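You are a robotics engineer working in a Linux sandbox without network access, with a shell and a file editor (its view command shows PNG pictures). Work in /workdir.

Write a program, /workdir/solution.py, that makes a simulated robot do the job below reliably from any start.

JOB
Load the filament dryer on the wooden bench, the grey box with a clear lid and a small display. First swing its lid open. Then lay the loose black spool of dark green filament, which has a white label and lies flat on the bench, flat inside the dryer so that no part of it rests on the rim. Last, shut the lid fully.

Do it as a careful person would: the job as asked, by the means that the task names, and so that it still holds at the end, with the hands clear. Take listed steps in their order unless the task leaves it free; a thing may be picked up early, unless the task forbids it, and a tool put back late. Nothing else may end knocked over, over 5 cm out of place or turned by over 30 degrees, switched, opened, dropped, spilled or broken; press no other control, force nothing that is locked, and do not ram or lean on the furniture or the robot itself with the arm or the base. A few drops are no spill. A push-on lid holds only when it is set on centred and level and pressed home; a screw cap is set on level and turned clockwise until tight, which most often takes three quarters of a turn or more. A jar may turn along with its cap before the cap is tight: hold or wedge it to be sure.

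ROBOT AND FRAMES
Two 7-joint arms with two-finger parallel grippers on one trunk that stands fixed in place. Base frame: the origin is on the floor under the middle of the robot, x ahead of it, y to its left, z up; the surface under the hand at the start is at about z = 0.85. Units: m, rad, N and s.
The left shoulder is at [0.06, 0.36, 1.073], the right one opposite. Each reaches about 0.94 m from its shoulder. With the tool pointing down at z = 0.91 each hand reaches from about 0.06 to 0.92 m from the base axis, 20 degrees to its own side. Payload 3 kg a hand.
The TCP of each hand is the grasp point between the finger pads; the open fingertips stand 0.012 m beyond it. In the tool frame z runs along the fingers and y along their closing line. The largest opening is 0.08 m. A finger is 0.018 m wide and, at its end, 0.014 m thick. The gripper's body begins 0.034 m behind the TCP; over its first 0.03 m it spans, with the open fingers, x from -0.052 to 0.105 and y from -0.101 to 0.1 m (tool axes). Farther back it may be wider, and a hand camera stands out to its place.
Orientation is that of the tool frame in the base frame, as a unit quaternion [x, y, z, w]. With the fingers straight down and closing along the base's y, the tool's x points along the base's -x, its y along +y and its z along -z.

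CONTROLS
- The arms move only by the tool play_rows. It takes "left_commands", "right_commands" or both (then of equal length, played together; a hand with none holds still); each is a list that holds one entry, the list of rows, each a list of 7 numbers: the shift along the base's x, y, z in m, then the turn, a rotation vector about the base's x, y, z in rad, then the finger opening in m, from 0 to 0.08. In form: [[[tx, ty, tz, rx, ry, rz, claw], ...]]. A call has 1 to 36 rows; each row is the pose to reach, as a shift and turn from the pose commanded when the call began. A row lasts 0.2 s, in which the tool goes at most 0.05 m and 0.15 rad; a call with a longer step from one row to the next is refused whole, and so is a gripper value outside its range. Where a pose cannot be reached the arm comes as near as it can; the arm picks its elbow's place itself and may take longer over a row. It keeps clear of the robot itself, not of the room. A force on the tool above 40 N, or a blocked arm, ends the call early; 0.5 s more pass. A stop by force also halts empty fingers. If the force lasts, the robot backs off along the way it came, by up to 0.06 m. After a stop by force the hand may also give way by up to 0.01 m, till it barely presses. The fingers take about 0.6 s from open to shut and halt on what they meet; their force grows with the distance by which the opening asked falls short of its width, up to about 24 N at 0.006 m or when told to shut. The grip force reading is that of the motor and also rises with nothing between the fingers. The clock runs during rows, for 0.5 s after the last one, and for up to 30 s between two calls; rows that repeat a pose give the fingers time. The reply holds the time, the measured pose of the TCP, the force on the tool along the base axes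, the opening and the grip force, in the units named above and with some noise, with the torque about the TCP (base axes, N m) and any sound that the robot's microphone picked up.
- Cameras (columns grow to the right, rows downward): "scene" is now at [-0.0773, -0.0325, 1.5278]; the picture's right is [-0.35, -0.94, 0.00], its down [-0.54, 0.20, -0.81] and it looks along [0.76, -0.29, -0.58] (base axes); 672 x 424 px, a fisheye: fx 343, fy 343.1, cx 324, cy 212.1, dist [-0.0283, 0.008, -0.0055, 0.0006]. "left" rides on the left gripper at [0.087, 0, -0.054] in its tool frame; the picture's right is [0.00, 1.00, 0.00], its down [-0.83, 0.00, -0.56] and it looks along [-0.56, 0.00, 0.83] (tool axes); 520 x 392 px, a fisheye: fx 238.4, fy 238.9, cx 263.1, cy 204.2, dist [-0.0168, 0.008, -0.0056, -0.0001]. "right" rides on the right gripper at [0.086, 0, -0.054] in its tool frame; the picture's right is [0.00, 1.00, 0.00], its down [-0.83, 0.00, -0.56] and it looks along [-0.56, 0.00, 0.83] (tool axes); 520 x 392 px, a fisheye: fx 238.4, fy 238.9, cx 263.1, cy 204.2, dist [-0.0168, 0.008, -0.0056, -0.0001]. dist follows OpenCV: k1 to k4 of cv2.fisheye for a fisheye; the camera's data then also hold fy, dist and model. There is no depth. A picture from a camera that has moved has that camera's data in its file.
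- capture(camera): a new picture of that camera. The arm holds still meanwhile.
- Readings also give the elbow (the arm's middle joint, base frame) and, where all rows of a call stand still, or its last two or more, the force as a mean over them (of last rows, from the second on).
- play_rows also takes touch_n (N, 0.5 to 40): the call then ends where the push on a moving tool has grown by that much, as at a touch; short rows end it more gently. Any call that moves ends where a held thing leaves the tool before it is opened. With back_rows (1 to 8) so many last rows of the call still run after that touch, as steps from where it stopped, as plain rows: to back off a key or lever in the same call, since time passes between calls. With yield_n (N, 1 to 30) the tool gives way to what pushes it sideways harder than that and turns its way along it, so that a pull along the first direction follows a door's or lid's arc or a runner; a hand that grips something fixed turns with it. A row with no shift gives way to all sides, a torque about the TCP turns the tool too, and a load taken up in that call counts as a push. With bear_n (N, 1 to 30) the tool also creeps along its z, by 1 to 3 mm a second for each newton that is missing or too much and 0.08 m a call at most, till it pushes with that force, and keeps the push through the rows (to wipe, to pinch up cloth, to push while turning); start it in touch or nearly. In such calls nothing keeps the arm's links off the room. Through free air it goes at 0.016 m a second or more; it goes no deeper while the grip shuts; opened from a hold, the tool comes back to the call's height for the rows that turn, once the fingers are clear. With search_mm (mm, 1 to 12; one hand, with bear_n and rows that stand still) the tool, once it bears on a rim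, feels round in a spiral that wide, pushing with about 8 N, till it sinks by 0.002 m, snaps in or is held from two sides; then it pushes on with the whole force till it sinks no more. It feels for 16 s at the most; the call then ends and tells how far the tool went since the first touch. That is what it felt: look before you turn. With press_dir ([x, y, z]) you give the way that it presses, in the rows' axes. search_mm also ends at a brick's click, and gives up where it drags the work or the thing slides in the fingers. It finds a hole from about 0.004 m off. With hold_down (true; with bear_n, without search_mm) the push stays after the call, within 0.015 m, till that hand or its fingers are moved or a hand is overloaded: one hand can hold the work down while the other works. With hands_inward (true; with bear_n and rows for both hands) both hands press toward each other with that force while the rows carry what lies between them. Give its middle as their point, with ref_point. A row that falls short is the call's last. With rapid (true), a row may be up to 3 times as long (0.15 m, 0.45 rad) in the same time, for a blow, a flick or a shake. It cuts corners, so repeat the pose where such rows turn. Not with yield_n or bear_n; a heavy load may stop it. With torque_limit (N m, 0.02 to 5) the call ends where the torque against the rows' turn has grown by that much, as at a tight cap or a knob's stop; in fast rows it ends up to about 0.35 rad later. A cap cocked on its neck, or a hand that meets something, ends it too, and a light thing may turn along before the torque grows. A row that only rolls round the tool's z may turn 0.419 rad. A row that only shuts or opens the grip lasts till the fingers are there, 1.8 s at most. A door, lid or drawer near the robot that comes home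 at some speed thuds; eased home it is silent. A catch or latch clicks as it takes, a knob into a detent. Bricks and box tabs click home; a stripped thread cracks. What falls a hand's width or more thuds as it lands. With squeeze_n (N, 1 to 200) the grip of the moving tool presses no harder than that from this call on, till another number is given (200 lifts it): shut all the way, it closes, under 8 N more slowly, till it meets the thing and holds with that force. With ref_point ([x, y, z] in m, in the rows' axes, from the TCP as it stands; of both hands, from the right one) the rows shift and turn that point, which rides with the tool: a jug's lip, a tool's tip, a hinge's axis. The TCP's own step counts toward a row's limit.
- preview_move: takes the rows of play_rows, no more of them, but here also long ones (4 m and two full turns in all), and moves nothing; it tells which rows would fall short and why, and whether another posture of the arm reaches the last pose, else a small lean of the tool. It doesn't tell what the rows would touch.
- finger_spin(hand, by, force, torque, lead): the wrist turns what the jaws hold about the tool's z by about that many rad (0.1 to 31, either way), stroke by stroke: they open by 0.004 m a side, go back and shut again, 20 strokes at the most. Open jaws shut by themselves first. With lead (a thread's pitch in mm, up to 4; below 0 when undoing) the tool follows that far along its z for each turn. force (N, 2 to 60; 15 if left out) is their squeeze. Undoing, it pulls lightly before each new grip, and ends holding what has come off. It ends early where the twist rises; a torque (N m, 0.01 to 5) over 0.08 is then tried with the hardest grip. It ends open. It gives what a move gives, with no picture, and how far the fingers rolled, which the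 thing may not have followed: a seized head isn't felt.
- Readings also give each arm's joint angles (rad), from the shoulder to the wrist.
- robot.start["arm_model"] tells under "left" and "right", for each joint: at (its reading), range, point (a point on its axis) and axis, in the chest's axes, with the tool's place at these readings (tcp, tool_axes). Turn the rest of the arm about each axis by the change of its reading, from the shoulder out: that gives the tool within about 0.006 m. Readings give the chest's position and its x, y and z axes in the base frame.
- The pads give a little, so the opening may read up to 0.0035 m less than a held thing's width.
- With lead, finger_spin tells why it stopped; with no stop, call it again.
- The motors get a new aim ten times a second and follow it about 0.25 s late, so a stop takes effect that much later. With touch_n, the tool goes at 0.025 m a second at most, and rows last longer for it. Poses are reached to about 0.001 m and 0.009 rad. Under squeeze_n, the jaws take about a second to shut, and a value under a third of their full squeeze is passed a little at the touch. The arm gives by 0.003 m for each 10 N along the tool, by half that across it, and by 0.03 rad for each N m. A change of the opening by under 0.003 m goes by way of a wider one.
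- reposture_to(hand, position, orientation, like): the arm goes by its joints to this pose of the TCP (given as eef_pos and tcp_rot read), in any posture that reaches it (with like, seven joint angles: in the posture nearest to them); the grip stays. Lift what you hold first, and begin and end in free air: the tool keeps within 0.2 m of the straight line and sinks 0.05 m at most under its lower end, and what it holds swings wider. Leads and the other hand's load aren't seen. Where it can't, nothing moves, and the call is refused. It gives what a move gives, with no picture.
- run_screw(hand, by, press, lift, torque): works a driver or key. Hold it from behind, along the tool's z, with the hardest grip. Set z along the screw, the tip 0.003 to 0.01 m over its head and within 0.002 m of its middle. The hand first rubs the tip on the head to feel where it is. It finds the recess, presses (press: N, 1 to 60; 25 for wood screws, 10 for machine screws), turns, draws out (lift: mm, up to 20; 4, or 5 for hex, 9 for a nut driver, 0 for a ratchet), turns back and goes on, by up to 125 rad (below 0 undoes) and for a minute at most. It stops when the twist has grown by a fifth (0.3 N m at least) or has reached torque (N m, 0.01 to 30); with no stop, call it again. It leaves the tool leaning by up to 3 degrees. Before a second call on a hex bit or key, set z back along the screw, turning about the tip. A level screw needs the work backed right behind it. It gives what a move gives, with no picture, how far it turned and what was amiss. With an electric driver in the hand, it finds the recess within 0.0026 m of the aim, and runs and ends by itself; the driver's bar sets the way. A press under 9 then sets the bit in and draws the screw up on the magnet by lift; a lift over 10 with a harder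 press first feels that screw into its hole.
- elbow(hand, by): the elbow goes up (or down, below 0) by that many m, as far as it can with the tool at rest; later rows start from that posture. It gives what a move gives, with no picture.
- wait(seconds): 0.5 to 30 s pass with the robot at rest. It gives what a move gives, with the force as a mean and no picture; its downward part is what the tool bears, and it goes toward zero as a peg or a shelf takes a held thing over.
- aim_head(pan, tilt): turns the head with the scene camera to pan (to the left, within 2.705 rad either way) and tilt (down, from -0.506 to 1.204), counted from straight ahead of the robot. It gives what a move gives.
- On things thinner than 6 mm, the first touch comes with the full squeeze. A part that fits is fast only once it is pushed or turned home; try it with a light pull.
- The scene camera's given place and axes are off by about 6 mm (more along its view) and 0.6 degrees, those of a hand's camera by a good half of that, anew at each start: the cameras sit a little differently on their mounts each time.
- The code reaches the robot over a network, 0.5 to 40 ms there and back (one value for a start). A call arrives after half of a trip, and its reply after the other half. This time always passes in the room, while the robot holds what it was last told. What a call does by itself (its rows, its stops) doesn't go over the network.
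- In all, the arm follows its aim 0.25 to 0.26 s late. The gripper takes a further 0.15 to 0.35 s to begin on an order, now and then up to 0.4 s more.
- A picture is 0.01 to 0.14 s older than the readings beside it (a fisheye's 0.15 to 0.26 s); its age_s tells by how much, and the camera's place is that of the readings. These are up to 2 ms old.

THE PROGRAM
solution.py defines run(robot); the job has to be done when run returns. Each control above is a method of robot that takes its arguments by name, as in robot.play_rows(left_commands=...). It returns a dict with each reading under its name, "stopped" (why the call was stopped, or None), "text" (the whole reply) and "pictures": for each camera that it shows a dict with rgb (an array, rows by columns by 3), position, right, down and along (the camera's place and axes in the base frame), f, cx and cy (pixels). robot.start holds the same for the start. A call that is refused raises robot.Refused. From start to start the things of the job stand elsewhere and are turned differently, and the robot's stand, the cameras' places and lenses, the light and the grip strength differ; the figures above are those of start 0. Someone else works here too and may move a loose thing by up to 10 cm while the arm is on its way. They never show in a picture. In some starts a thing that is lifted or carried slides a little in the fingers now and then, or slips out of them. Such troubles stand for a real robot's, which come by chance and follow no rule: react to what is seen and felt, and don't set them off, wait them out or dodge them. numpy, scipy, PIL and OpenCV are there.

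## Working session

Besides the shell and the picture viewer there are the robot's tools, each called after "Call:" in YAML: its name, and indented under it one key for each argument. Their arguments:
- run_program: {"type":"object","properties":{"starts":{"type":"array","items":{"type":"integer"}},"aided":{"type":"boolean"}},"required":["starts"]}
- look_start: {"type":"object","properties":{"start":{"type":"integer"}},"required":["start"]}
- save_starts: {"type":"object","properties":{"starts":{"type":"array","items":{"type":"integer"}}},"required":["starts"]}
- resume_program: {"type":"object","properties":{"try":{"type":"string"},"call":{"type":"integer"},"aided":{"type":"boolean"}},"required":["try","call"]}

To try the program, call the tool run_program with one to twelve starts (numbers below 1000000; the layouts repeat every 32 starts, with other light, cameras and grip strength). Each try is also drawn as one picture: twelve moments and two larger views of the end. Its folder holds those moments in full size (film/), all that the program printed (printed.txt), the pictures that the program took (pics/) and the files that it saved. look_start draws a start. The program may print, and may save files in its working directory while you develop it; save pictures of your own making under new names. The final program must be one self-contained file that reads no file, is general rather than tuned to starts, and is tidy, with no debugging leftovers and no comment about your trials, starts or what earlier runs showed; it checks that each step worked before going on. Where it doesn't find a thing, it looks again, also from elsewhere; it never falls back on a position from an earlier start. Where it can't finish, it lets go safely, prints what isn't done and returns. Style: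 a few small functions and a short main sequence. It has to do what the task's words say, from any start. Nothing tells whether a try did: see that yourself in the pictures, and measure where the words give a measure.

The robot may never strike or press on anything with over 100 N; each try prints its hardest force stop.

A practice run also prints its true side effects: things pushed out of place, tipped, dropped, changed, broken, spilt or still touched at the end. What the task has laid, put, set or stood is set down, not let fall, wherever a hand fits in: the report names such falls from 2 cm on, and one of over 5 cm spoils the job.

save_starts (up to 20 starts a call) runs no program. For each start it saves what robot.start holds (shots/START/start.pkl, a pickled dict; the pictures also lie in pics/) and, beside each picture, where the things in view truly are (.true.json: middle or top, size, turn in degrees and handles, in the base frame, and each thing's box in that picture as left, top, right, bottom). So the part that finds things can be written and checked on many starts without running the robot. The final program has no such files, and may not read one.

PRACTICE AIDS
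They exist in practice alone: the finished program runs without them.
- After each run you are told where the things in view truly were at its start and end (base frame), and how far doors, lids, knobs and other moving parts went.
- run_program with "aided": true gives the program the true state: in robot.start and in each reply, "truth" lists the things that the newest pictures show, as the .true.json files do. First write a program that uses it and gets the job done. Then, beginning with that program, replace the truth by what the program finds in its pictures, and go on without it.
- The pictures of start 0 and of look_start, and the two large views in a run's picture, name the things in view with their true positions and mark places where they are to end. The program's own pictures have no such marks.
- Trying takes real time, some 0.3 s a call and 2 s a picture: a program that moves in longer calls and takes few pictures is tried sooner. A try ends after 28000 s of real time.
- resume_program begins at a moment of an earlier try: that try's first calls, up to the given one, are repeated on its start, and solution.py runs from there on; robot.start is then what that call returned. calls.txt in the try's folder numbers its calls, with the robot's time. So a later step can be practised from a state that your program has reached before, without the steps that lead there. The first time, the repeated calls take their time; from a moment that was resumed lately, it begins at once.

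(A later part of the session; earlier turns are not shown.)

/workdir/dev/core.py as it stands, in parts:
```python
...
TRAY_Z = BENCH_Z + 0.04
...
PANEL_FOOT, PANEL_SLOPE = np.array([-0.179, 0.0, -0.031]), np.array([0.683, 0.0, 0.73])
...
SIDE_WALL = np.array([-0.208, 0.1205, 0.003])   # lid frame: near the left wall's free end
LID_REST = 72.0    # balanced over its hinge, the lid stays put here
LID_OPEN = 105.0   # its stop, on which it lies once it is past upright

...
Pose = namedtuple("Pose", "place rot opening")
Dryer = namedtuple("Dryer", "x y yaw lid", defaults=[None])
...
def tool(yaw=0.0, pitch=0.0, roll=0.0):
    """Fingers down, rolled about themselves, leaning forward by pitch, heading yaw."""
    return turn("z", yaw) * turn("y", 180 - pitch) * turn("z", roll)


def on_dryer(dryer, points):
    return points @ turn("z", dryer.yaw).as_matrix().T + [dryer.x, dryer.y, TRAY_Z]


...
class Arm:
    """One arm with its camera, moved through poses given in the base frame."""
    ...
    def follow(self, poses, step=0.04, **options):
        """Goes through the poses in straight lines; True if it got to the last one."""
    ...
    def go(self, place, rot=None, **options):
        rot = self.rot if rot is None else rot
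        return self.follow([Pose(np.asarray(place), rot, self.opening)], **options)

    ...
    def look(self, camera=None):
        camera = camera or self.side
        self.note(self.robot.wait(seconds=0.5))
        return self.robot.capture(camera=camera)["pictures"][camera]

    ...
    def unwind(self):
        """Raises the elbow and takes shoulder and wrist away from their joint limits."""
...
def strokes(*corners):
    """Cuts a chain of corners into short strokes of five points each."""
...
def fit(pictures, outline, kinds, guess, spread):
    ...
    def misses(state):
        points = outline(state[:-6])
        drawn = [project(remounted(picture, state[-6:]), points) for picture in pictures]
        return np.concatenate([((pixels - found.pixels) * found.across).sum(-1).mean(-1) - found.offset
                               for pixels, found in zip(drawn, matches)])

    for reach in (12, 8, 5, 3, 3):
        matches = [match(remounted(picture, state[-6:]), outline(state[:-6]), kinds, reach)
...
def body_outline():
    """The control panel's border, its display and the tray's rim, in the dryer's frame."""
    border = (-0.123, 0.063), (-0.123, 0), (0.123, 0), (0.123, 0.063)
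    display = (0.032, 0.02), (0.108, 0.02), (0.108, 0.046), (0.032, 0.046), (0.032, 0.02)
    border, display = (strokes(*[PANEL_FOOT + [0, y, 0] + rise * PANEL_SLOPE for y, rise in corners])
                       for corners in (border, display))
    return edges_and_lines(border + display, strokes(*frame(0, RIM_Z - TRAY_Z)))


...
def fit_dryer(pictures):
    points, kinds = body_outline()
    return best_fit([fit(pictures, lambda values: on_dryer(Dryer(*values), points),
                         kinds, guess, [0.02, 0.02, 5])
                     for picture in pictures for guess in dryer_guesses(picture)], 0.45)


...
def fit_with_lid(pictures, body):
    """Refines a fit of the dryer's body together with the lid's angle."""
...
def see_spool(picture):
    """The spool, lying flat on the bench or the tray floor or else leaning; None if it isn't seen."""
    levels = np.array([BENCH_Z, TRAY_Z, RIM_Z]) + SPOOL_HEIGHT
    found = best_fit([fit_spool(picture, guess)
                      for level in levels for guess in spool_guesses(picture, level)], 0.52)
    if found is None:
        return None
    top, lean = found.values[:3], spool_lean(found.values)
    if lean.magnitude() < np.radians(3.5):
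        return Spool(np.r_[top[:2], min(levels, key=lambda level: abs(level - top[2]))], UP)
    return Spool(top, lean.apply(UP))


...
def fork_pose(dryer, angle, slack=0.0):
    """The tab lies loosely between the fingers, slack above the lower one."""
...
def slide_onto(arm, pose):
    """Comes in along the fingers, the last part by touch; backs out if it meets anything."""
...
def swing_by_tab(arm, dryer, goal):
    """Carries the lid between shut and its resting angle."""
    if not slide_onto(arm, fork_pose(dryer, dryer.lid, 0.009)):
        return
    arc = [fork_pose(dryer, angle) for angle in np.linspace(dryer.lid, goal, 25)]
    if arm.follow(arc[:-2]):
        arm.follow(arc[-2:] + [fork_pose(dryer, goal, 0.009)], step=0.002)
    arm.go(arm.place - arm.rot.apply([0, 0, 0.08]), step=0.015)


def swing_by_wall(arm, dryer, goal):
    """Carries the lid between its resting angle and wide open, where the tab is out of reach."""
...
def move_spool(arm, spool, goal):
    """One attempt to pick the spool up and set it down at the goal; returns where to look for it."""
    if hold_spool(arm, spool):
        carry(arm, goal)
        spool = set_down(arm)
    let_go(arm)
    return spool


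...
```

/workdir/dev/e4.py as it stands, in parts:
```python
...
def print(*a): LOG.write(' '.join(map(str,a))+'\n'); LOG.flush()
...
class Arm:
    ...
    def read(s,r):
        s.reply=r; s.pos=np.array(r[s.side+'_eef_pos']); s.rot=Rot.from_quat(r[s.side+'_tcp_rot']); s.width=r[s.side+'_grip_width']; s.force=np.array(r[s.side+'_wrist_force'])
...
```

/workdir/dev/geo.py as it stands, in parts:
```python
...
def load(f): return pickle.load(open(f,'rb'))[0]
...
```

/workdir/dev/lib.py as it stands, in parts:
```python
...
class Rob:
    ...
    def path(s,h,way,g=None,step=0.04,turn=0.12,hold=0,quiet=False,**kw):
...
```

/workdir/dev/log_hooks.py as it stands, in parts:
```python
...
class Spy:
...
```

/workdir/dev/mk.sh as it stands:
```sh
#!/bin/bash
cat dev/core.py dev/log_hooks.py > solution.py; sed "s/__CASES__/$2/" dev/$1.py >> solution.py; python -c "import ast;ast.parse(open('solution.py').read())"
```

```bash
cd /workdir && cat > dev/v13.py <<'E'
import sys,glob,json,numpy as np
sys.path.insert(0,'/workdir/dev')
from PIL import Image
import core as C
for d in sys.argv[1:]:
    print('==',d)
    for f in sorted(glob.glob(d+'/pics/*.json')):
        n=f.split('/')[-1]
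        if n.startswith('000') or 'scene' in n or 'true' in n: continue
        p=json.load(open(f)); p={k:(np.array(v) if isinstance(v,list) else v) for k,v in p.items()}
        p.setdefault('f',p.get('fx')); p['rgb']=np.array(Image.open(f[:-5]+'.png').convert('RGB'))
        if p['position'][2]<1.15:
            s=C.see_spool(p); print(n,'cam',np.round(p['position'],3),'spool',s and (np.round(s.top,3),round(float(np.degrees(np.arccos(s.axis[2]))),1)))
E
python dev/v13.py runs/028_start{140,144,145} runs/029_start{150,151,157,159}; echo; awk '{printf "%s:%s:%s ",$1,$2,substr($4,1,4)}' runs/029_start157/calls.txt; echo; echo; awk '{printf "%s:%s:%s ",$1,$2,substr($4,1,4)}' runs/029_start159/calls.txt
```

```text
== runs/028_start140
056_left.json cam [ 0.522 -0.152  1.078] spool (array([ 0.605, -0.146,  0.916]), 0.0)
074_left.json cam [ 0.523 -0.146  1.08 ] spool None
080_left.json cam [ 0.45  -0.127  1.079] spool (array([ 0.532, -0.122,  0.916]), 0.0)
103_left.json cam [0.689 0.14  1.121] spool (array([0.77 , 0.135, 0.956]), 0.0)
== runs/028_start144
058_left.json cam [ 0.401 -0.182  1.077] spool (array([ 0.492, -0.168,  0.916]), 0.0)
076_left.json cam [ 0.406 -0.169  1.078] spool (array([ 0.42 , -0.104,  0.916]), 0.0)
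079_left.json cam [ 0.334 -0.107  1.079] spool (array([ 0.42 , -0.105,  0.916]), 0.0)
102_left.json cam [0.588 0.141 1.12 ] spool (array([0.672, 0.142, 0.956]), 0.0)
== runs/028_start145
060_right.json cam [ 0.641 -0.106  1.08 ] spool (array([ 0.724, -0.114,  0.916]), 0.0)
078_left.json cam [ 0.379 -0.078  1.079] spool (array([ 0.464, -0.081,  0.916]), 0.0)
095_left.json cam [ 0.376 -0.08   1.08 ] spool (array([0.435, 0.011, 0.916]), 0.0)
098_left.json cam [0.346 0.012 1.08 ] spool (array([0.435, 0.011, 0.916]), 0.0)
120_left.json cam [0.685 0.138 1.118] spool (array([0.775, 0.137, 0.956]), 0.0)
== runs/029_start150
057_left.json cam [ 0.368 -0.122  1.078] spool (array([ 0.453, -0.12 ,  0.916]), 0.0)
075_left.json cam [ 0.36 -0.12  1.08] spool (array([ 0.4  , -0.108,  0.916]), 0.0)
078_left.json cam [ 0.307 -0.106  1.078] spool (array([ 0.4  , -0.108,  0.916]), 0.0)
100_left.json cam [0.632 0.139 1.119] spool (array([0.723, 0.142, 0.956]), 0.0)
== runs/029_start151
058_left.json cam [ 0.342 -0.139  1.08 ] spool (array([ 0.427, -0.146,  0.916]), 0.0)
075_left.json cam [ 0.336 -0.144  1.077] spool (array([ 0.511, -0.102,  0.916]), 0.0)
078_left.json cam [ 0.42  -0.105  1.079] spool (array([ 0.51 , -0.103,  0.916]), 0.0)
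101_left.json cam [0.63  0.136 1.12 ] spool (array([0.72 , 0.139, 0.956]), 0.0)
== runs/029_start157
057_left.json cam [ 0.515 -0.127  1.081] spool (array([ 0.589, -0.123,  0.916]), 0.0)
080_left.json cam [0.63  0.136 1.118] spool (array([0.723, 0.135, 0.956]), 0.0)
== runs/029_start159
056_left.json cam [ 0.455 -0.137  1.079] spool (array([ 0.532, -0.141,  0.916]), 0.0)
073_left.json cam [ 0.447 -0.142  1.079] spool (array([ 0.603, -0.109,  0.916]), 0.0)
076_left.json cam [ 0.519 -0.111  1.08 ] spool (array([ 0.602, -0.109,  0.916]), 0.0)
099_left.json cam [0.635 0.137 1.118] spool (array([0.719, 0.139, 0.956]), 0.0)

1:2.3:play 2:3.5:aim_ 3:4.5:wait 4:4.5:capt 5:7.0:play 6:7.9:elbo 7:8.9:wait 8:8.9:capt 9:12.2:play 10:13.2:wait 11:13.2:capt 12:16.1:play 13:17.0:play 14:19.0:play 15:24.1:play 16:28.6:play 17:30.4:play 18:33.7:play 19:34.7:elbo 20:35.8:wait 21:35.8:capt 22:39.1:play 23:40.1:wait 24:40.1:capt 25:44.9:play 26:45.8:play 27:47.7:play 28:51.2:play 29:52.1:play 30:55.9:play 31:57.2:play 32:58.5:play 33:60.8:play 34:62.0:elbo 35:66.7:repo 36:67.7:wait 37:67.7:capt 38:71.0:play 39:72.0:wait 40:72.0:capt 41:74.0:aim_ 42:75.1:wait 43:75.1:capt 44:79.4:play 45:80.4:wait 46:80.4:capt 47:82.4:play 48:86.3:play 49:92.0:play 50:93.4:play 51:96.3:play 52:99.2:play 53:100.7:play 54:101.8:play 55:104.2:play 56:105.0:elbo 57:106.0:wait 58:106.1:capt 59:110.1:play 60:111.1:wait 61:111.1:capt 62:115.8:play 63:116.8:wait 64:116.9:capt 65:120.5:play 66:121.3:elbo 67:122.3:wait 68:122.3:capt 69:126.4:play 70:127.4:wait 71:127.4:capt 72:132.0:play 73:133.6:play 74:135.6:play 75:140.0:play 76:140.9:play 77:144.7:play 78:146.2:play 79:147.5:play 80:150.3:play 81:151.6:elbo 82:156.8:repo 83:157.8:wait 84:157.8:capt 85:161.3:play 86:162.3:wait 87:162.3:capt 88:165.8:play 89:166.7:play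 90:168.5:play 91:173.6:play 92:178.3:play 93:180.0:play 94:183.3:play 95:184.1:elbo 96:185.1:wait 97:185.1:capt 98:188.5:play 99:189.5:wait 100:189.5:capt 101:194.9:play 102:196.6:play 103:198.5:play 104:202.9:play 105:203.8:play 106:207.5:play 107:208.8:play 108:210.9:play 109:213.8:play 110:214.6:elbo 111:215.6:wait 112:215.6:capt 113:219.6:play 114:220.7:wait 115:220.7:capt 116:224.4:play 117:225.4:play 118:227.3:play 119:232.6:play 120:237.1:play 121:238.8:play 122:242.1:play 123:242.9:elbo 124:243.9:wait 125:243.9:capt 126:247.3:play 127:248.3:wait 128:248.3:capt 129:254.0:play 130:254.7:play 

1:2.5:play 2:3.7:aim_ 3:4.7:wait 4:4.7:capt 5:7.0:play 6:7.8:elbo 7:8.8:wait 8:8.8:capt 9:12.2:play 10:13.2:wait 11:13.2:capt 12:16.1:play 13:17.1:play 14:19.0:play 15:24.1:play 16:28.6:play 17:30.3:play 18:33.7:play 19:34.9:elbo 20:35.9:wait 21:35.9:capt 22:39.2:play 23:40.2:wait 24:40.3:capt 25:45.1:play 26:46.0:play 27:48.1:play 28:52.3:play 29:53.2:play 30:57.0:play 31:58.3:play 32:59.7:play 33:62.2:play 34:63.5:elbo 35:64.5:wait 36:64.5:capt 37:67.8:play 38:68.9:wait 39:68.9:capt 40:71.6:aim_ 41:72.6:wait 42:72.6:capt 43:77.2:play 44:78.2:wait 45:78.2:capt 46:80.5:play 47:83.5:play 48:84.5:play 49:85.6:play 50:87.7:play 51:88.5:elbo 52:89.5:wait 53:89.5:capt 54:92.8:play 55:93.8:wait 56:93.9:capt 57:98.9:play 58:99.9:wait 59:99.9:capt 60:101.9:play 61:102.9:wait 62:102.9:capt 63:105.1:play 64:109.0:play 65:114.7:play 66:116.0:play 67:118.7:play 68:121.5:play 69:123.2:play 70:124.4:play 71:126.1:play 72:126.9:elbo 73:127.9:wait 74:127.9:capt 75:131.2:play 76:132.2:wait 77:132.2:capt 78:138.3:play 79:139.3:wait 80:139.3:capt 81:142.9:play 82:143.7:elbo 83:144.7:wait 84:144.8:capt 85:148.8:play 86:149.8:wait 87:149.8:capt 88:155.5:play 89:156.4:play 90:158.3:play 91:162.0:play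 92:162.9:play 93:166.7:play 94:168.2:play 95:169.5:play 96:171.7:play 97:172.9:elbo 98:178.5:repo 99:179.5:wait 100:179.5:capt 101:183.0:play 102:184.0:wait 103:184.0:capt 104:188.1:play 105:189.0:play 106:190.9:play 107:196.1:play 108:200.6:play 109:202.3:play 110:205.6:play 111:206.4:elbo 112:207.4:wait 113:207.5:capt 114:210.8:play 115:211.8:wait 116:211.8:capt 117:217.9:play 118:218.6:play 
```

View /workdir/runs/029_start157/film.png

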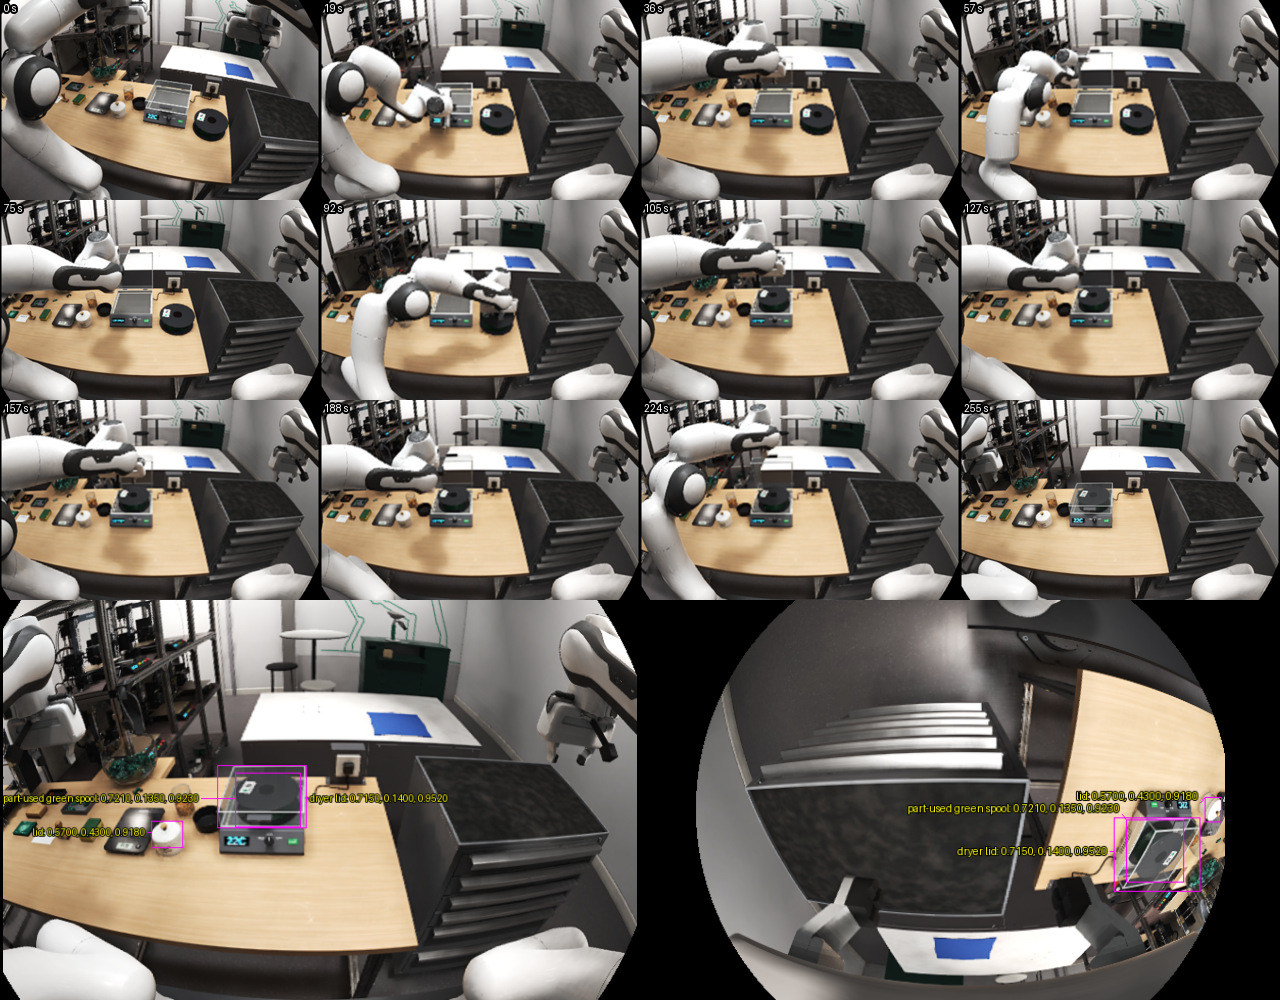

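```bash
cd /workdir && cp solution.py dev/core_v2.py && dev/mk.sh h6 x && cat dev/core.py dev/log_hooks.py > solution.py
```

```text
(no output)
```

Call:
run_program:
  starts: [157]
  aided: true

```text
start 157: the program ran to its end; ended at 224 s after 115 calls; force stops 0; side effects: none; picture: runs/030_start157/film.png
truly, at the start (base frame, m): dryer lid middle [0.715, 0.14, 0.952], turned to -0.0 degrees (shut 0.0, open 105.0); part-used green spool middle [0.588, -0.123, 0.883], turned 168.0 degrees; filament dryer top [0.72, 0.14, 0.89], turned -90.0 degrees
truly, at the end (base frame, m): dryer lid middle [0.715, 0.14, 0.952], turned to -0.0 degrees (shut 0.0, open 105.0); part-used green spool middle [0.72, 0.136, 0.923], turned 168.0 degrees; lid middle [0.57, 0.43, 0.918], turned -90.0 degrees
truly, parts that move: dryer lid turns from 0 (shut) to 105 (open) degrees: -0 at the start, -0 to 105 on the way, -0 at the end; heat dial turns from -60 (shut) to 60 (open) degrees: -0 at the start, -0 to -0 on the way, -0 at the end; start key slides from 0 (shut) to 3 (open) mm: -0 at the start, -0 to -0 on the way, -0 at the end; bench scale tare button slides from 0 (shut) to 2 (open) mm: -0 at the start, -0 to -0 on the way, -0 at the end
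```

```bash
cd /workdir && cp dev/core_v2.py solution.py; awk '$1+0>125 || /SEEN dryer (1[4-9]|2)|shot (1[4-9]|2)/' runs/030_start157/log.txt | grep -v unwind | sed -E 's/el=.*q=\[[^]]*\]//; s/  +/ /g' | cut -c1-190; cat > dev/v14.py <<'E'
import sys,glob,json,numpy as np
sys.path.insert(0,'/workdir/dev')
from PIL import Image
import core as C
def load(f):
    p=json.load(open(f)); p={k:(np.array(v) if isinstance(v,list) else v) for k,v in p.items()}
    p.setdefault('f',p.get('fx')); p['rgb']=np.array(Image.open(f[:-5]+'.png').convert('RGB')); return p
for d in sys.argv[1:]:
    fs=[f for f in sorted(glob.glob(d+'/pics/*left.json')) if '/000' not in f and json.load(open(f))['position'][2]>1.15]
    out=[]
    for a,b in zip(fs[::2],fs[1::2]):
        ps=[load(a),load(b)]; body=C.fit_dryer(ps); r=body and C.fit_with_lid(ps,body)
        out.append((a.split('/')[-1][:3],r and float(np.round(r.values[3],1))))
    print(d,out,flush=True)
E
python dev/v14.py runs/029_start157
```

```text
 shot 2 survey TRUE lid -0.0 dryer [0.72, 0.14, 0.89] 0.0 spool [0.588, -0.123, 0.883] 0
126.3 l survey p=[0.568 0.188 1.16 ] F=[ 0.3 -1. 0.8] w=0.08 
 shot 14 survey TRUE lid 105.0 dryer [0.72, 0.14, 0.89] 0.0 spool [0.72, 0.136, 0.923] 0
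 SEEN dryer 14 [0.7197, 0.1383, -0.2415, 105.0] [0.61, 0.6, 0.17, 0.16, 0.14] [ 0.7 -1.5 -1.1 0.2 0.1 0.1]
132.8 l slide_onto p=[0.832 0.257 1.148] F=[ 0.5 0.6 -0.1] w=0.04 
134.5 l slide_onto p=[0.87 0.26 1.131] F=[0.1 0.5 0. ] w=0.04 
136.5 l slide_onto p=[0.902 0.261 1.114] F=[ 0.6 -0.4 -0.8] w=0.04 
140.0 l swing_by_wall p=[0.902 0.26 1.114] F=[-0.3 -1.7 -1.1] w=0.0042 
140.9 l swing_by_wall p=[0.902 0.26 1.114] F=[-0.2 -1.9 -0.1] w=0.0042 
144.6 l swing_by_wall p=[0.785 0.26 1.111] F=[-0.3 -3.6 2.4] w=0.0041 
146.3 l swing_by_wall p=[0.784 0.26 1.111] F=[0.4 0. 0.5] w=0.0399 
147.7 l swing_by_wall p=[0.722 0.26 1.144] F=[ 0. -0.4 -0.7] w=0.0399 
150.5 l survey p=[0.531 0.143 1.166] F=[-0.3 -0.1 0. ] w=0.08 
 shot 15 survey TRUE lid 73.2 dryer [0.72, 0.14, 0.89] 0.0 spool [0.72, 0.136, 0.923] 0
161.4 l survey p=[0.569 0.188 1.161] F=[ 0.1 -0.7 -0.2] w=0.08 
 shot 16 survey TRUE lid 73.2 dryer [0.72, 0.14, 0.89] 0.0 spool [0.72, 0.136, 0.923] 0
 SEEN dryer 16 [0.7198, 0.1386, -0.2904, 73.8914] [0.61, 0.61, 0.15, 0.14, 0.14] [ 1.3 -1. -1. 0.3 0.1 0.1]
166.3 l slide_onto p=[0.762 0.151 1.25 ] F=[-0.8 0.7 0.9] w=0.0247 
167.2 l slide_onto p=[0.791 0.151 1.216] F=[-0.3 0.8 -0.2] w=0.0247 
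169.1 l slide_onto p=[0.812 0.148 1.186] F=[0.6 0.6 0.2] w=0.0247 
174.2 l swing_by_tab p=[0.596 0.152 1.001] F=[-0.1 0. 0.4] w=0.055 
178.9 l swing_by_tab p=[0.585 0.151 0.967] F=[ 1.1 -0.6 0.4] w=0.055 
180.6 l swing_by_tab p=[0.525 0.151 1.018] F=[0. 0.4 0. ] w=0.055 
183.9 l survey p=[0.531 0.139 1.172] F=[0.1 0.4 0.2] w=0.0798 
 shot 17 survey TRUE lid 73.7 dryer [0.72, 0.14, 0.89] 0.0 spool [0.72, 0.136, 0.923] 0
189.0 l survey p=[0.571 0.19 1.159] F=[0.3 0.3 0.1] w=0.0798 
 shot 18 survey TRUE lid 73.7 dryer [0.72, 0.14, 0.89] 0.0 spool [0.72, 0.136, 0.923] 0
 SEEN dryer 18 [0.7196, 0.1386, -0.2579, 74.2582] [0.61, 0.6, 0.18, 0.14, 0.12] [ 1.2 -1.2 -1. 0.3 0. 0.1]
193.7 l slide_onto p=[0.764 0.15 1.256] F=[-0.5 -0.5 0.3] w=0.0251 
194.6 l slide_onto p=[0.792 0.15 1.214] F=[-0.3 -0.4 0.2] w=0.0251 
196.4 l slide_onto p=[0.809 0.15 1.186] F=[-0.1 -0.1 0.4] w=0.0251 
201.5 l swing_by_tab p=[0.597 0.151 1.001] F=[-1.5 0.2 -0.7] w=0.0553 
206.2 l swing_by_tab p=[0.585 0.151 0.964] F=[-0.2 0.2 -0.5] w=0.055 
208.0 l swing_by_tab p=[0.525 0.152 1.017] F=[-0.6 -0.6 0.1] w=0.055 
211.3 l survey p=[0.531 0.139 1.17 ] F=[-0.3 0.9 0.4] w=0.0798 
 shot 19 survey TRUE lid -0.0 dryer [0.72, 0.14, 0.89] 0.0 spool [0.72, 0.136, 0.923] 0
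216.6 l survey p=[0.57 0.189 1.159] F=[ 0.6 -0.8 -0.8] w=0.0798 
 shot 20 survey TRUE lid -0.0 dryer [0.72, 0.14, 0.89] 0.0 spool [0.72, 0.136, 0.923] 0
 SEEN dryer 20 [0.7196, 0.1383, -0.3, 0.0457] [0.6, 0.6, 0.15, 0.14, 0.13] [-0.5 -1.9 -1.5 0.2 0.2 0.2]
223.4 l park p=[0.352 0.501 1.3 ] F=[ 0. 0.6 -0.4] w=0.0798 
224.1 r park p=[ 0.35 -0.5 1.301] F=[-0.2 0.8 0.3] w=0.0797 
runs/029_start157 [('008', -0.1), ('026', 72.8), ('046', 105.0), ('073', 105.0), ('085', 105.0), ('105', 74.3), ('120', 74.5), ('138', 72.2), ('153', 0.0)]
```

```bash
cd /workdir && cmp solution.py dev/core_v2.py && cmp dev/core.py dev/core_v2.py && echo clean-in-place; grep -n "" runs/030_start157/calls.txt | sed -n '84,89p' | cut -c1-60
cat > dev/h7.py <<'E'

def swing_new(arm, dryer, goal):
    if not slide_onto(arm, fork_pose(dryer, dryer.lid, 0.009)):
        return
    arc = [fork_pose(dryer, angle, 0.009 if goal < 55 < angle else 0.0)
           for angle in np.linspace(dryer.lid, goal, 25)]
    if arm.follow(arc[:-2]):
        arm.follow(arc[-2:] + [fork_pose(dryer, goal, 0.009)], step=0.002)
    arm.go(arm.place - arm.rot.apply([0, 0, 0.08]), step=0.015)

EV=[]
_n2=Arm.note
def note2(s,r):
    _n2(s,r)
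    for w in('thud','click'):
        if w in r['text'].lower(): EV.append(w)
    if r['stopped']: EV.append('stop:'+r['stopped'].split(':',1)[-1][:32])
Arm.note=note2
def run(robot):
    global TRAY_Z
    R=Spy(robot); a=Arm(R,'left'); a.opening=0.08
    def true():
        t=K['filament dryer']; d=Dryer(t['top'][0],t['top'][1],t['yaw']+90)
        a.follow([Pose(on_dryer(d,[-0.19,0,0.28]),tool(d.yaw,15),0.08)]); a.unwind()
        a.go(on_dryer(d,[-0.15,0.05,0.27]),tool(d.yaw,30,90)); a.look()
        return d._replace(lid=K['dryer lid']['now'])
    a.look(); d=true()
    for dx,dz in __CASES__:
        for name,f in (('old',swing_by_tab),('new',swing_new)):
            for _ in range(3):
                if d.lid<60: swing_by_tab(a,d,LID_REST+0.8); d=true()
                elif d.lid>75: swing_by_wall(a,d,LID_REST); d=true()
            EV.clear(); l0=d.lid; TRAY_Z+=dz/1e3
            f(a,d._replace(x=d.x+dx/1e3),0.0)
            TRAY_Z-=dz/1e3; ev=list(EV); d=true()
            print(f'dx {dx} dz {dz} {name}: {l0} -> {d.lid} {ev}')
E
dev/mk.sh h7 '[(0,0),(0,3),(0,5),(0,7),(4,0),(-4,0),(-4,3),(4,3),(0,-3),(4,-2)]'
```

```text
clean-in-place
84:84 158.1 s capture
85:85 161.4 s play_rows
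86:86 162.4 s wait
87:87 162.4 s capture
88:88 166.3 s play_rows
89:89 167.2 s play_rows
```

Call:
resume_program:
  try: "030_start157"
  call: 87
  aided: true

```text
start 157: the program ran to its end; ended at 967 s after 362 calls; force stops 0; side effects: none; picture: runs/031_start157/film.png
truly, at the start (base frame, m): dryer lid middle [0.715, 0.14, 0.952], turned to -0.0 degrees (shut 0.0, open 105.0); part-used green spool middle [0.588, -0.123, 0.883], turned 168.0 degrees; filament dryer top [0.72, 0.14, 0.89], turned -90.0 degrees
truly, at the end (base frame, m): dryer lid middle [0.716, 0.14, 0.952], turned to -0.0 degrees (shut 0.0, open 105.0); part-used green spool middle [0.72, 0.136, 0.923], turned 168.0 degrees; heat dial middle [0.557, 0.115, 0.896], turned to -0.0 degrees (shut -60.0, open 60.0); start key middle [0.562, 0.05, 0.891], slid to -0.0 (shut 0.0, open 0.003); filament dryer middle [0.692, 0.14, 0.881], turned -90.0 degrees; bead dish middle [0.675, 0.325, 0.871], turned -90.0 degrees; lid middle [0.57, 0.43, 0.918], turned -90.0 degrees; gift tin middle [0.57, 0.43, 0.88], turned -90.0 degrees; beaker of drying beads middle [0.74, 0.43, 0.898], turned -90.0 degrees
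truly, parts that move: dryer lid turns from 0 (shut) to 105 (open) degrees: -0 at the start, -0 to 105 on the way, -0 at the end; heat dial turns from -60 (shut) to 60 (open) degrees: -0 at the start, -0 to -0 on the way, -0 at the end; start key slides from 0 (shut) to 3 (open) mm: -0 at the start, -0 to -0 on the way, -0 at the end; bench scale tare button slides from 0 (shut) to 2 (open) mm: -0 at the start, -0 to -0 on the way, -0 at the end
dx 0 dz 0 old: 73.2 -> -0.0 []
dx 0 dz 0 new: 73.1 -> -0.0 []
dx 0 dz 3 old: 72.9 -> 72.9 []
dx 0 dz 3 new: 72.9 -> -0.0 []
dx 0 dz 5 old: 72.8 -> 72.8 []
dx 0 dz 5 new: 72.8 -> -0.0 []
dx 0 dz 7 old: 73.4 -> 73.6 []
dx 0 dz 7 new: 73.6 -> 73.6 []
dx 4 dz 0 old: 73.6 -> -0.0 []
dx 4 dz 0 new: 73.1 -> -0.0 []
dx -4 dz 0 old: 73.0 -> 72.2 []
dx -4 dz 0 new: 72.2 -> -0.0 []
dx -4 dz 3 old: 72.8 -> 72.8 []
dx -4 dz 3 new: 72.8 -> -0.0 []
dx 4 dz 3 old: 72.9 -> 73.6 []
dx 4 dz 3 new: 73.6 -> -0.0 []
dx 0 dz -3 old: 73.2 -> -0.0 []
dx 0 dz -3 new: 73.0 -> -0.0 []
dx 4 dz -2 old: 72.8 -> -0.0 []
dx 4 dz -2 new: 72.8 -> -0.0 []
```

```bash
cd /workdir && cp dev/core_v2.py solution.py
```

```text
(no output)
```

```bash
cd /workdir && python - <<'E'
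s=open('dev/core.py').read()
def rep(a,b):
    global s
    assert s.count(a)==1,a; s=s.replace(a,b)
rep('''LID_REST = 72.0    # balanced over its hinge, the lid stays put here
''','''TAB_SLACK = 0.009  # room under the tab while the fingers slide onto it or off it
LID_STEEP = 55.0   # above this the lid may need a push to come down
LID_REST = 72.0    # balanced over its hinge, the lid stays put here
''')
rep('''    """Carries the lid between shut and its resting angle."""
    if not slide_onto(arm, fork_pose(dryer, dryer.lid, 0.009)):
        return
    arc = [fork_pose(dryer, angle) for angle in np.linspace(dryer.lid, goal, 25)]
    if arm.follow(arc[:-2]):
        arm.follow(arc[-2:] + [fork_pose(dryer, goal, 0.009)], step=0.002)
''','''    """Carries the lid between shut and its resting angle; a steep lid is pushed from above."""
    if not slide_onto(arm, fork_pose(dryer, dryer.lid, TAB_SLACK)):
        return
    arc = [fork_pose(dryer, angle, TAB_SLACK if goal < LID_STEEP < angle else 0.0)
           for angle in np.linspace(dryer.lid, goal, 25)]
    if arm.follow(arc[:-2]):
        arm.follow(arc[-2:] + [fork_pose(dryer, goal, TAB_SLACK)], step=0.002)
''')
rep('''        return np.concatenate([((pixels - found.pixels) * found.across).sum(-1).mean(-1) - found.offset
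                               for pixels, found in zip(drawn, matches)])
''','''        return np.concatenate([
            ((pixels - found.pixels) * found.across).sum(-1).mean(-1) - found.offset
            for pixels, found in zip(drawn, matches)])
''')
rep('''    border, display = (strokes(*[PANEL_FOOT + [0, y, 0] + rise * PANEL_SLOPE for y, rise in corners])
                       for corners in (border, display))
''','''    border, display = (
        strokes(*[PANEL_FOOT + [0, y, 0] + rise * PANEL_SLOPE for y, rise in corners])
        for corners in (border, display))
''')
rep('''"""The spool, lying flat on the bench or the tray floor or else leaning; None if it isn't seen."""''','''"""The spool, lying flat on the bench or the dryer or else leaning; None if it isn't seen."""''')
rep('''"""One attempt to pick the spool up and set it down at the goal; returns where to look for it."""''','''"""One attempt to take the spool to the goal and set it down; returns where to look for it."""''')
open('dev/core.py','w').write(s)
E
awk 'length>100{print FILENAME": "FNR": "length}' dev/core.py; diff dev/core_v2.py dev/core.py | grep -c '^>' ; cat dev/core.py dev/log_hooks.py > solution.py; python -c "import ast;ast.parse(open('/workdir/solution.py').read())"
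```

```text
15
```

Call:
run_program:
  starts: [160,161,162,163,164,165,166,167,168,169,170,171]

```text
start 160: the program ran to its end; ended at 203 s after 102 calls; force stops 0; side effects: none; picture: runs/032_start160/film.png
truly, at the start (base frame, m): dryer lid middle [0.665, 0.14, 0.952], turned to -0.0 degrees (shut 0.0, open 105.0); part-used green spool middle [0.421, -0.135, 0.883], turned 75.0 degrees; filament dryer top [0.67, 0.14, 0.89], turned -90.0 degrees; heat dial middle [0.507, 0.115, 0.896], turned to -0.0 degrees (shut -60.0, open 60.0)
truly, at the end (base frame, m): dryer lid middle [0.666, 0.14, 0.952], turned to -0.0 degrees (shut 0.0, open 105.0); part-used green spool middle [0.672, 0.139, 0.923], turned 75.0 degrees; lid middle [0.52, 0.43, 0.918], turned -90.0 degrees
truly, parts that move: dryer lid turns from 0 (shut) to 105 (open) degrees: -0 at the start, -0 to 105 on the way, -0 at the end; heat dial turns from -60 (shut) to 60 (open) degrees: -0 at the start, -0 to -0 on the way, -0 at the end; start key slides from 0 (shut) to 3 (open) mm: -0 at the start, -0 to -0 on the way, -0 at the end; bench scale tare button slides from 0 (shut) to 2 (open) mm: -0 at the start, -0 to -0 on the way, -0 at the end

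start 161: the program ran to its end; ended at 188 s after 101 calls; force stops 0; side effects: none; picture: runs/032_start161/film.png
truly, at the start (base frame, m): dryer lid middle [0.765, 0.09, 0.952], turned to -0.0 degrees (shut 0.0, open 105.0); part-used green spool middle [0.573, -0.195, 0.883], turned -44.0 degrees; filament dryer top [0.77, 0.09, 0.89], turned -90.0 degrees
truly, at the end (base frame, m): dryer lid middle [0.766, 0.09, 0.952], turned to -0.0 degrees (shut 0.0, open 105.0); part-used green spool middle [0.775, 0.091, 0.923], turned -44.0 degrees
truly, parts that move: dryer lid turns from 0 (shut) to 105 (open) degrees: -0 at the start, -0 to 105 on the way, -0 at the end; heat dial turns from -60 (shut) to 60 (open) degrees: -0 at the start, -0 to -0 on the way, -0 at the end; start key slides from 0 (shut) to 3 (open) mm: -0 at the start, -0 to -0 on the way, -0 at the end; bench scale tare button slides from 0 (shut) to 2 (open) mm: -0 at the start, -0 to -0 on the way, -0 at the end

start 162: the program ran to its end; ended at 195 s after 101 calls; force stops 0; side effects: none; picture: runs/032_start162/film.png
truly, at the start (base frame, m): dryer lid middle [0.765, 0.14, 0.952], turned to -0.0 degrees (shut 0.0, open 105.0); part-used green spool middle [0.617, -0.135, 0.883], turned 57.0 degrees; filament dryer top [0.77, 0.14, 0.89], turned -90.0 degrees
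truly, at the end (base frame, m): dryer lid middle [0.766, 0.14, 0.952], turned to -0.0 degrees (shut 0.0, open 105.0); part-used green spool middle [0.772, 0.14, 0.923], turned 57.0 degrees
truly, parts that move: dryer lid turns from 0 (shut) to 105 (open) degrees: -0 at the start, -0 to 105 on the way, -0 at the end; heat dial turns from -60 (shut) to 60 (open) degrees: -0 at the start, -0 to -0 on the way, -0 at the end; start key slides from 0 (shut) to 3 (open) mm: -0 at the start, -0 to -0 on the way, -0 at the end; bench scale tare button slides from 0 (shut) to 2 (open) mm: -0 at the start, -0 to -0 on the way, -0 at the end

start 163: the program ran to its end; ended at 191 s after 100 calls; force stops 0; side effects: none; picture: runs/032_start163/film.png
truly, at the start (base frame, m): dryer lid middle [0.715, 0.09, 0.952], turned to -0.0 degrees (shut 0.0, open 105.0); part-used green spool middle [0.519, -0.155, 0.883], turned 6.0 degrees; filament dryer top [0.72, 0.09, 0.89], turned -90.0 degrees
truly, at the end (base frame, m): dryer lid middle [0.716, 0.09, 0.952], turned to -0.0 degrees (shut 0.0, open 105.0); part-used green spool middle [0.722, 0.093, 0.923], turned 6.0 degrees
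truly, parts that move: dryer lid turns from 0 (shut) to 105 (open) degrees: -0 at the start, -0 to 105 on the way, -0 at the end; heat dial turns from -60 (shut) to 60 (open) degrees: -0 at the start, -0 to -0 on the way, 0 at the end; start key slides from 0 (shut) to 3 (open) mm: -0 at the start, -0 to -0 on the way, -0 at the end

start 164: the program ran to its end; ended at 195 s after 101 calls; force stops 0; side effects: none; picture: runs/032_start164/film.png
truly, at the start (base frame, m): dryer lid middle [0.765, 0.14, 0.952], turned to -0.0 degrees (shut 0.0, open 105.0); part-used green spool middle [0.533, -0.128, 0.883], turned -95.0 degrees; filament dryer top [0.77, 0.14, 0.89], turned -90.0 degrees
truly, at the end (base frame, m): dryer lid middle [0.766, 0.14, 0.952], turned to -0.0 degrees (shut 0.0, open 105.0); part-used green spool middle [0.77, 0.142, 0.923], turned -95.0 degrees
truly, parts that move: dryer lid turns from 0 (shut) to 105 (open) degrees: -0 at the start, -0 to 105 on the way, -0 at the end; heat dial turns from -60 (shut) to 60 (open) degrees: -0 at the start, -0 to -0 on the way, -0 at the end; start key slides from 0 (shut) to 3 (open) mm: -0 at the start, -0 to -0 on the way, -0 at the end; bench scale tare button slides from 0 (shut) to 2 (open) mm: -0 at the start, -0 to -0 on the way, -0 at the end

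start 165: the program ran to its end; ended at 195 s after 101 calls; force stops 0; side effects: none; picture: runs/032_start165/film.png
truly, at the start (base frame, m): dryer lid middle [0.715, 0.14, 0.952], turned to -0.0 degrees (shut 0.0, open 105.0); part-used green spool middle [0.502, -0.153, 0.883], turned -10.0 degrees; filament dryer top [0.72, 0.14, 0.89], turned -90.0 degrees
truly, at the end (base frame, m): dryer lid middle [0.715, 0.14, 0.952], turned to -0.0 degrees (shut 0.0, open 105.0); part-used green spool middle [0.724, 0.14, 0.923], turned -10.0 degrees; lid middle [0.57, 0.43, 0.918], turned -90.0 degrees
truly, parts that move: dryer lid turns from 0 (shut) to 105 (open) degrees: -0 at the start, -0 to 105 on the way, -0 at the end; heat dial turns from -60 (shut) to 60 (open) degrees: -0 at the start, -0 to -0 on the way, 0 at the end; start key slides from 0 (shut) to 3 (open) mm: -0 at the start, -0 to -0 on the way, -0 at the end; bench scale tare button slides from 0 (shut) to 2 (open) mm: -0 at the start, -0 to -0 on the way, -0 at the end

start 166: the program ran to its end; ended at 233 s after 119 calls; force stops 0; side effects: none; picture: runs/032_start166/film.png
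truly, at the start (base frame, m): dryer lid middle [0.765, 0.09, 0.952], turned to -0.0 degrees (shut 0.0, open 105.0); part-used green spool middle [0.639, -0.198, 0.883], turned -176.0 degrees; filament dryer top [0.77, 0.09, 0.89], turned -90.0 degrees
truly, at the end (base frame, m): dryer lid middle [0.766, 0.09, 0.952], turned to -0.0 degrees (shut 0.0, open 105.0); part-used green spool middle [0.77, 0.09, 0.923], turned -176.0 degrees
truly, parts that move: dryer lid turns from 0 (shut) to 105 (open) degrees: -0 at the start, -0 to 105 on the way, -0 at the end; heat dial turns from -60 (shut) to 60 (open) degrees: -0 at the start, -0 to -0 on the way, 0 at the end; start key slides from 0 (shut) to 3 (open) mm: -0 at the start, -0 to -0 on the way, -0 at the end; bench scale tare button slides from 0 (shut) to 2 (open) mm: -0 at the start, -0 to -0 on the way, -0 at the end

start 167: the program ran to its end; ended at 194 s after 101 calls; force stops 0; side effects: none; picture: runs/032_start167/film.png
truly, at the start (base frame, m): dryer lid middle [0.715, 0.09, 0.952], turned to -0.0 degrees (shut 0.0, open 105.0); part-used green spool middle [0.512, -0.197, 0.883], turned 29.0 degrees; filament dryer top [0.72, 0.09, 0.89], turned -90.0 degrees
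truly, at the end (base frame, m): dryer lid middle [0.716, 0.09, 0.952], turned to -0.0 degrees (shut 0.0, open 105.0); part-used green spool middle [0.721, 0.092, 0.923], turned 29.0 degrees
truly, parts that move: dryer lid turns from 0 (shut) to 105 (open) degrees: -0 at the start, -0 to 105 on the way, -0 at the end; heat dial turns from -60 (shut) to 60 (open) degrees: -0 at the start, -0 to -0 on the way, 0 at the end; start key slides from 0 (shut) to 3 (open) mm: -0 at the start, -0 to -0 on the way, -0 at the end; bench scale tare button slides from 0 (shut) to 2 (open) mm: -0 at the start, -0 to -0 on the way, -0 at the end

start 168: the program ran to its end; ended at 268 s after 137 calls; force stops 0; side effects: none; picture: runs/032_start168/film.png
truly, at the start (base frame, m): dryer lid middle [0.715, 0.09, 0.952], turned to -0.0 degrees (shut 0.0, open 105.0); part-used green spool middle [0.538, -0.187, 0.883], turned 36.0 degrees; filament dryer top [0.72, 0.09, 0.89], turned -90.0 degrees
truly, at the end (base frame, m): dryer lid middle [0.716, 0.091, 0.952], turned to -0.0 degrees (shut 0.0, open 105.0); part-used green spool middle [0.722, 0.089, 0.923], turned 36.0 degrees
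truly, parts that move: dryer lid turns from 0 (shut) to 105 (open) degrees: -0 at the start, -0 to 105 on the way, -0 at the end; heat dial turns from -60 (shut) to 60 (open) degrees: -0 at the start, -0 to -0 on the way, 0 at the end; start key slides from 0 (shut) to 3 (open) mm: -0 at the start, -0 to -0 on the way, -0 at the end; bench scale tare button slides from 0 (shut) to 2 (open) mm: -0 at the start, -0 to -0 on the way, -0 at the end

start 169: the program ran to its end; ended at 224 s after 119 calls; force stops 0; side effects: none; picture: runs/032_start169/film.png
truly, at the start (base frame, m): dryer lid middle [0.665, 0.14, 0.952], turned to -0.0 degrees (shut 0.0, open 105.0); part-used green spool middle [0.538, -0.113, 0.883], turned -11.0 degrees; filament dryer top [0.67, 0.14, 0.89], turned -90.0 degrees
truly, at the end (base frame, m): dryer lid middle [0.665, 0.14, 0.952], turned to -0.0 degrees (shut 0.0, open 105.0); part-used green spool middle [0.674, 0.14, 0.923], turned -9.0 degrees; lid middle [0.52, 0.43, 0.918], turned -90.0 degrees
truly, parts that move: dryer lid turns from 0 (shut) to 105 (open) degrees: -0 at the start, -0 to 105 on the way, -0 at the end; heat dial turns from -60 (shut) to 60 (open) degrees: -0 at the start, -0 to -0 on the way, -0 at the end; start key slides from 0 (shut) to 3 (open) mm: -0 at the start, -0 to -0 on the way, -0 at the end; bench scale tare button slides from 0 (shut) to 2 (open) mm: -0 at the start, -0 to -0 on the way, -0 at the end

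start 170: the program ran to its end; ended at 224 s after 119 calls; force stops 0; side effects: none; picture: runs/032_start170/film.png
truly, at the start (base frame, m): dryer lid middle [0.715, 0.14, 0.952], turned to -0.0 degrees (shut 0.0, open 105.0); part-used green spool middle [0.533, -0.146, 0.883], turned 140.0 degrees; filament dryer top [0.72, 0.14, 0.89], turned -90.0 degrees
truly, at the end (base frame, m): dryer lid middle [0.715, 0.14, 0.952], turned to -0.0 degrees (shut 0.0, open 105.0); part-used green spool middle [0.721, 0.143, 0.923], turned 140.0 degrees; lid middle [0.57, 0.43, 0.918], turned -90.0 degrees
truly, parts that move: dryer lid turns from 0 (shut) to 105 (open) degrees: -0 at the start, -0 to 105 on the way, -0 at the end; heat dial turns from -60 (shut) to 60 (open) degrees: -0 at the start, -0 to -0 on the way, 0 at the end; start key slides from 0 (shut) to 3 (open) mm: -0 at the start, -0 to -0 on the way, -0 at the end; bench scale tare button slides from 0 (shut) to 2 (open) mm: -0 at the start, -0 to -0 on the way, -0 at the end

start 171: the program ran to its end; ended at 196 s after 102 calls; force stops 0; side effects: none; picture: runs/032_start171/film.png
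truly, at the start (base frame, m): dryer lid middle [0.715, 0.14, 0.952], turned to -0.0 degrees (shut 0.0, open 105.0); part-used green spool middle [0.423, -0.153, 0.883], turned -165.0 degrees; filament dryer top [0.72, 0.14, 0.89], turned -90.0 degrees; heat dial middle [0.557, 0.115, 0.896], turned to -0.0 degrees (shut -60.0, open 60.0); lid middle [0.57, 0.43, 0.918], turned -90.0 degrees
truly, at the end (base frame, m): dryer lid middle [0.715, 0.14, 0.952], turned to -0.0 degrees (shut 0.0, open 105.0); part-used green spool middle [0.717, 0.139, 0.923], turned -165.0 degrees; lid middle [0.57, 0.43, 0.918], turned -90.0 degrees
truly, parts that move: dryer lid turns from 0 (shut) to 105 (open) degrees: -0 at the start, -0 to 105 on the way, -0 at the end; heat dial turns from -60 (shut) to 60 (open) degrees: -0 at the start, -0 to -0 on the way, -0 at the end; start key slides from 0 (shut) to 3 (open) mm: -0 at the start, -0 to -0 on the way, -0 at the end; bench scale tare button slides from 0 (shut) to 2 (open) mm: -0 at the start, -0 to -0 on the way, -0 at the end
```

```bash
cd /workdir && cp dev/core.py solution.py; for d in runs/032_*; do echo "$d lid: $(grep 'SEEN dryer' $d/log.txt | sed -E 's/.*SEEN dryer [0-9]+ \[[^,]*,[^,]*,[^,]*, (-?[0-9]+\.[0-9]).*/\1/; s/.*None.*/None/' | tr '\n' ' ') sounds: $(grep -ciE 'heard|thud|click' $d/log.txt) printed=[$(cat $d/printed.txt)]"; grep -iE 'heard|thud|click' $d/log.txt | sed -E 's/el=.*q=\[[^]]*\]//' | cut -c1-220; grep STOP $d/log.txt | grep -v set_down | sed -E 's/el=.*q=\[[^]]*\]//' | cut -c1-150; done
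```

```text
runs/032_start160 lid: -0.1 72.2 105.0 105.0 105.0 72.5 -0.0  sounds: 0 printed=[]
runs/032_start161 lid: -0.1 73.0 105.0 105.0 105.0 72.3 -0.0  sounds: 0 printed=[]
runs/032_start162 lid: -0.0 72.6 105.0 105.0 105.0 73.2 0.0  sounds: 0 printed=[]
runs/032_start163 lid: 0.1 72.5 105.0 105.0 105.0 72.9 0.0  sounds: 0 printed=[]
runs/032_start164 lid: -0.2 72.4 105.0 105.0 105.0 72.4 -0.0  sounds: 0 printed=[]
runs/032_start165 lid: -0.1 72.4 105.0 105.0 105.0 72.4 -0.0  sounds: 0 printed=[]
runs/032_start166 lid: -0.0 72.8 105.0 105.0 105.0 72.3 0.0  sounds: 0 printed=[]
runs/032_start167 lid: -0.0 72.5 105.0 105.0 105.0 72.4 0.0  sounds: 0 printed=[]
runs/032_start168 lid: -0.1 72.7 105.0 105.0 105.0 105.0 72.2 -0.2  sounds: 0 printed=[]
 90.4 l hold_spool p=[ 0.539 -0.187  0.928] F=[-0.2  0.9 -0.5] w=0.0002  STOP  the force on the tool changed by as much as was asked; the commanded  
runs/032_start169 lid: -0.0 72.8 105.0 105.0 105.0 105.0 72.4 -0.0  sounds: 0 printed=[]
 88.3 l hold_spool p=[ 0.536 -0.114  0.928] F=[ 0.6  0.3 -0.2] w=0.0  STOP  the force on the tool changed by as much as was asked; the commanded  
runs/032_start170 lid: 0.0 73.1 105.0 105.0 105.0 105.0 72.5 -0.0  sounds: 0 printed=[]
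 89.6 l hold_spool p=[ 0.532 -0.144  0.928] F=[0.9 0.7 0.3] w=0.0001  STOP  the force on the tool changed by as much as was asked; the commanded  
runs/032_start171 lid: -0.0 72.7 105.0 105.0 105.0 72.6 0.1  sounds: 0 printed=[]
```

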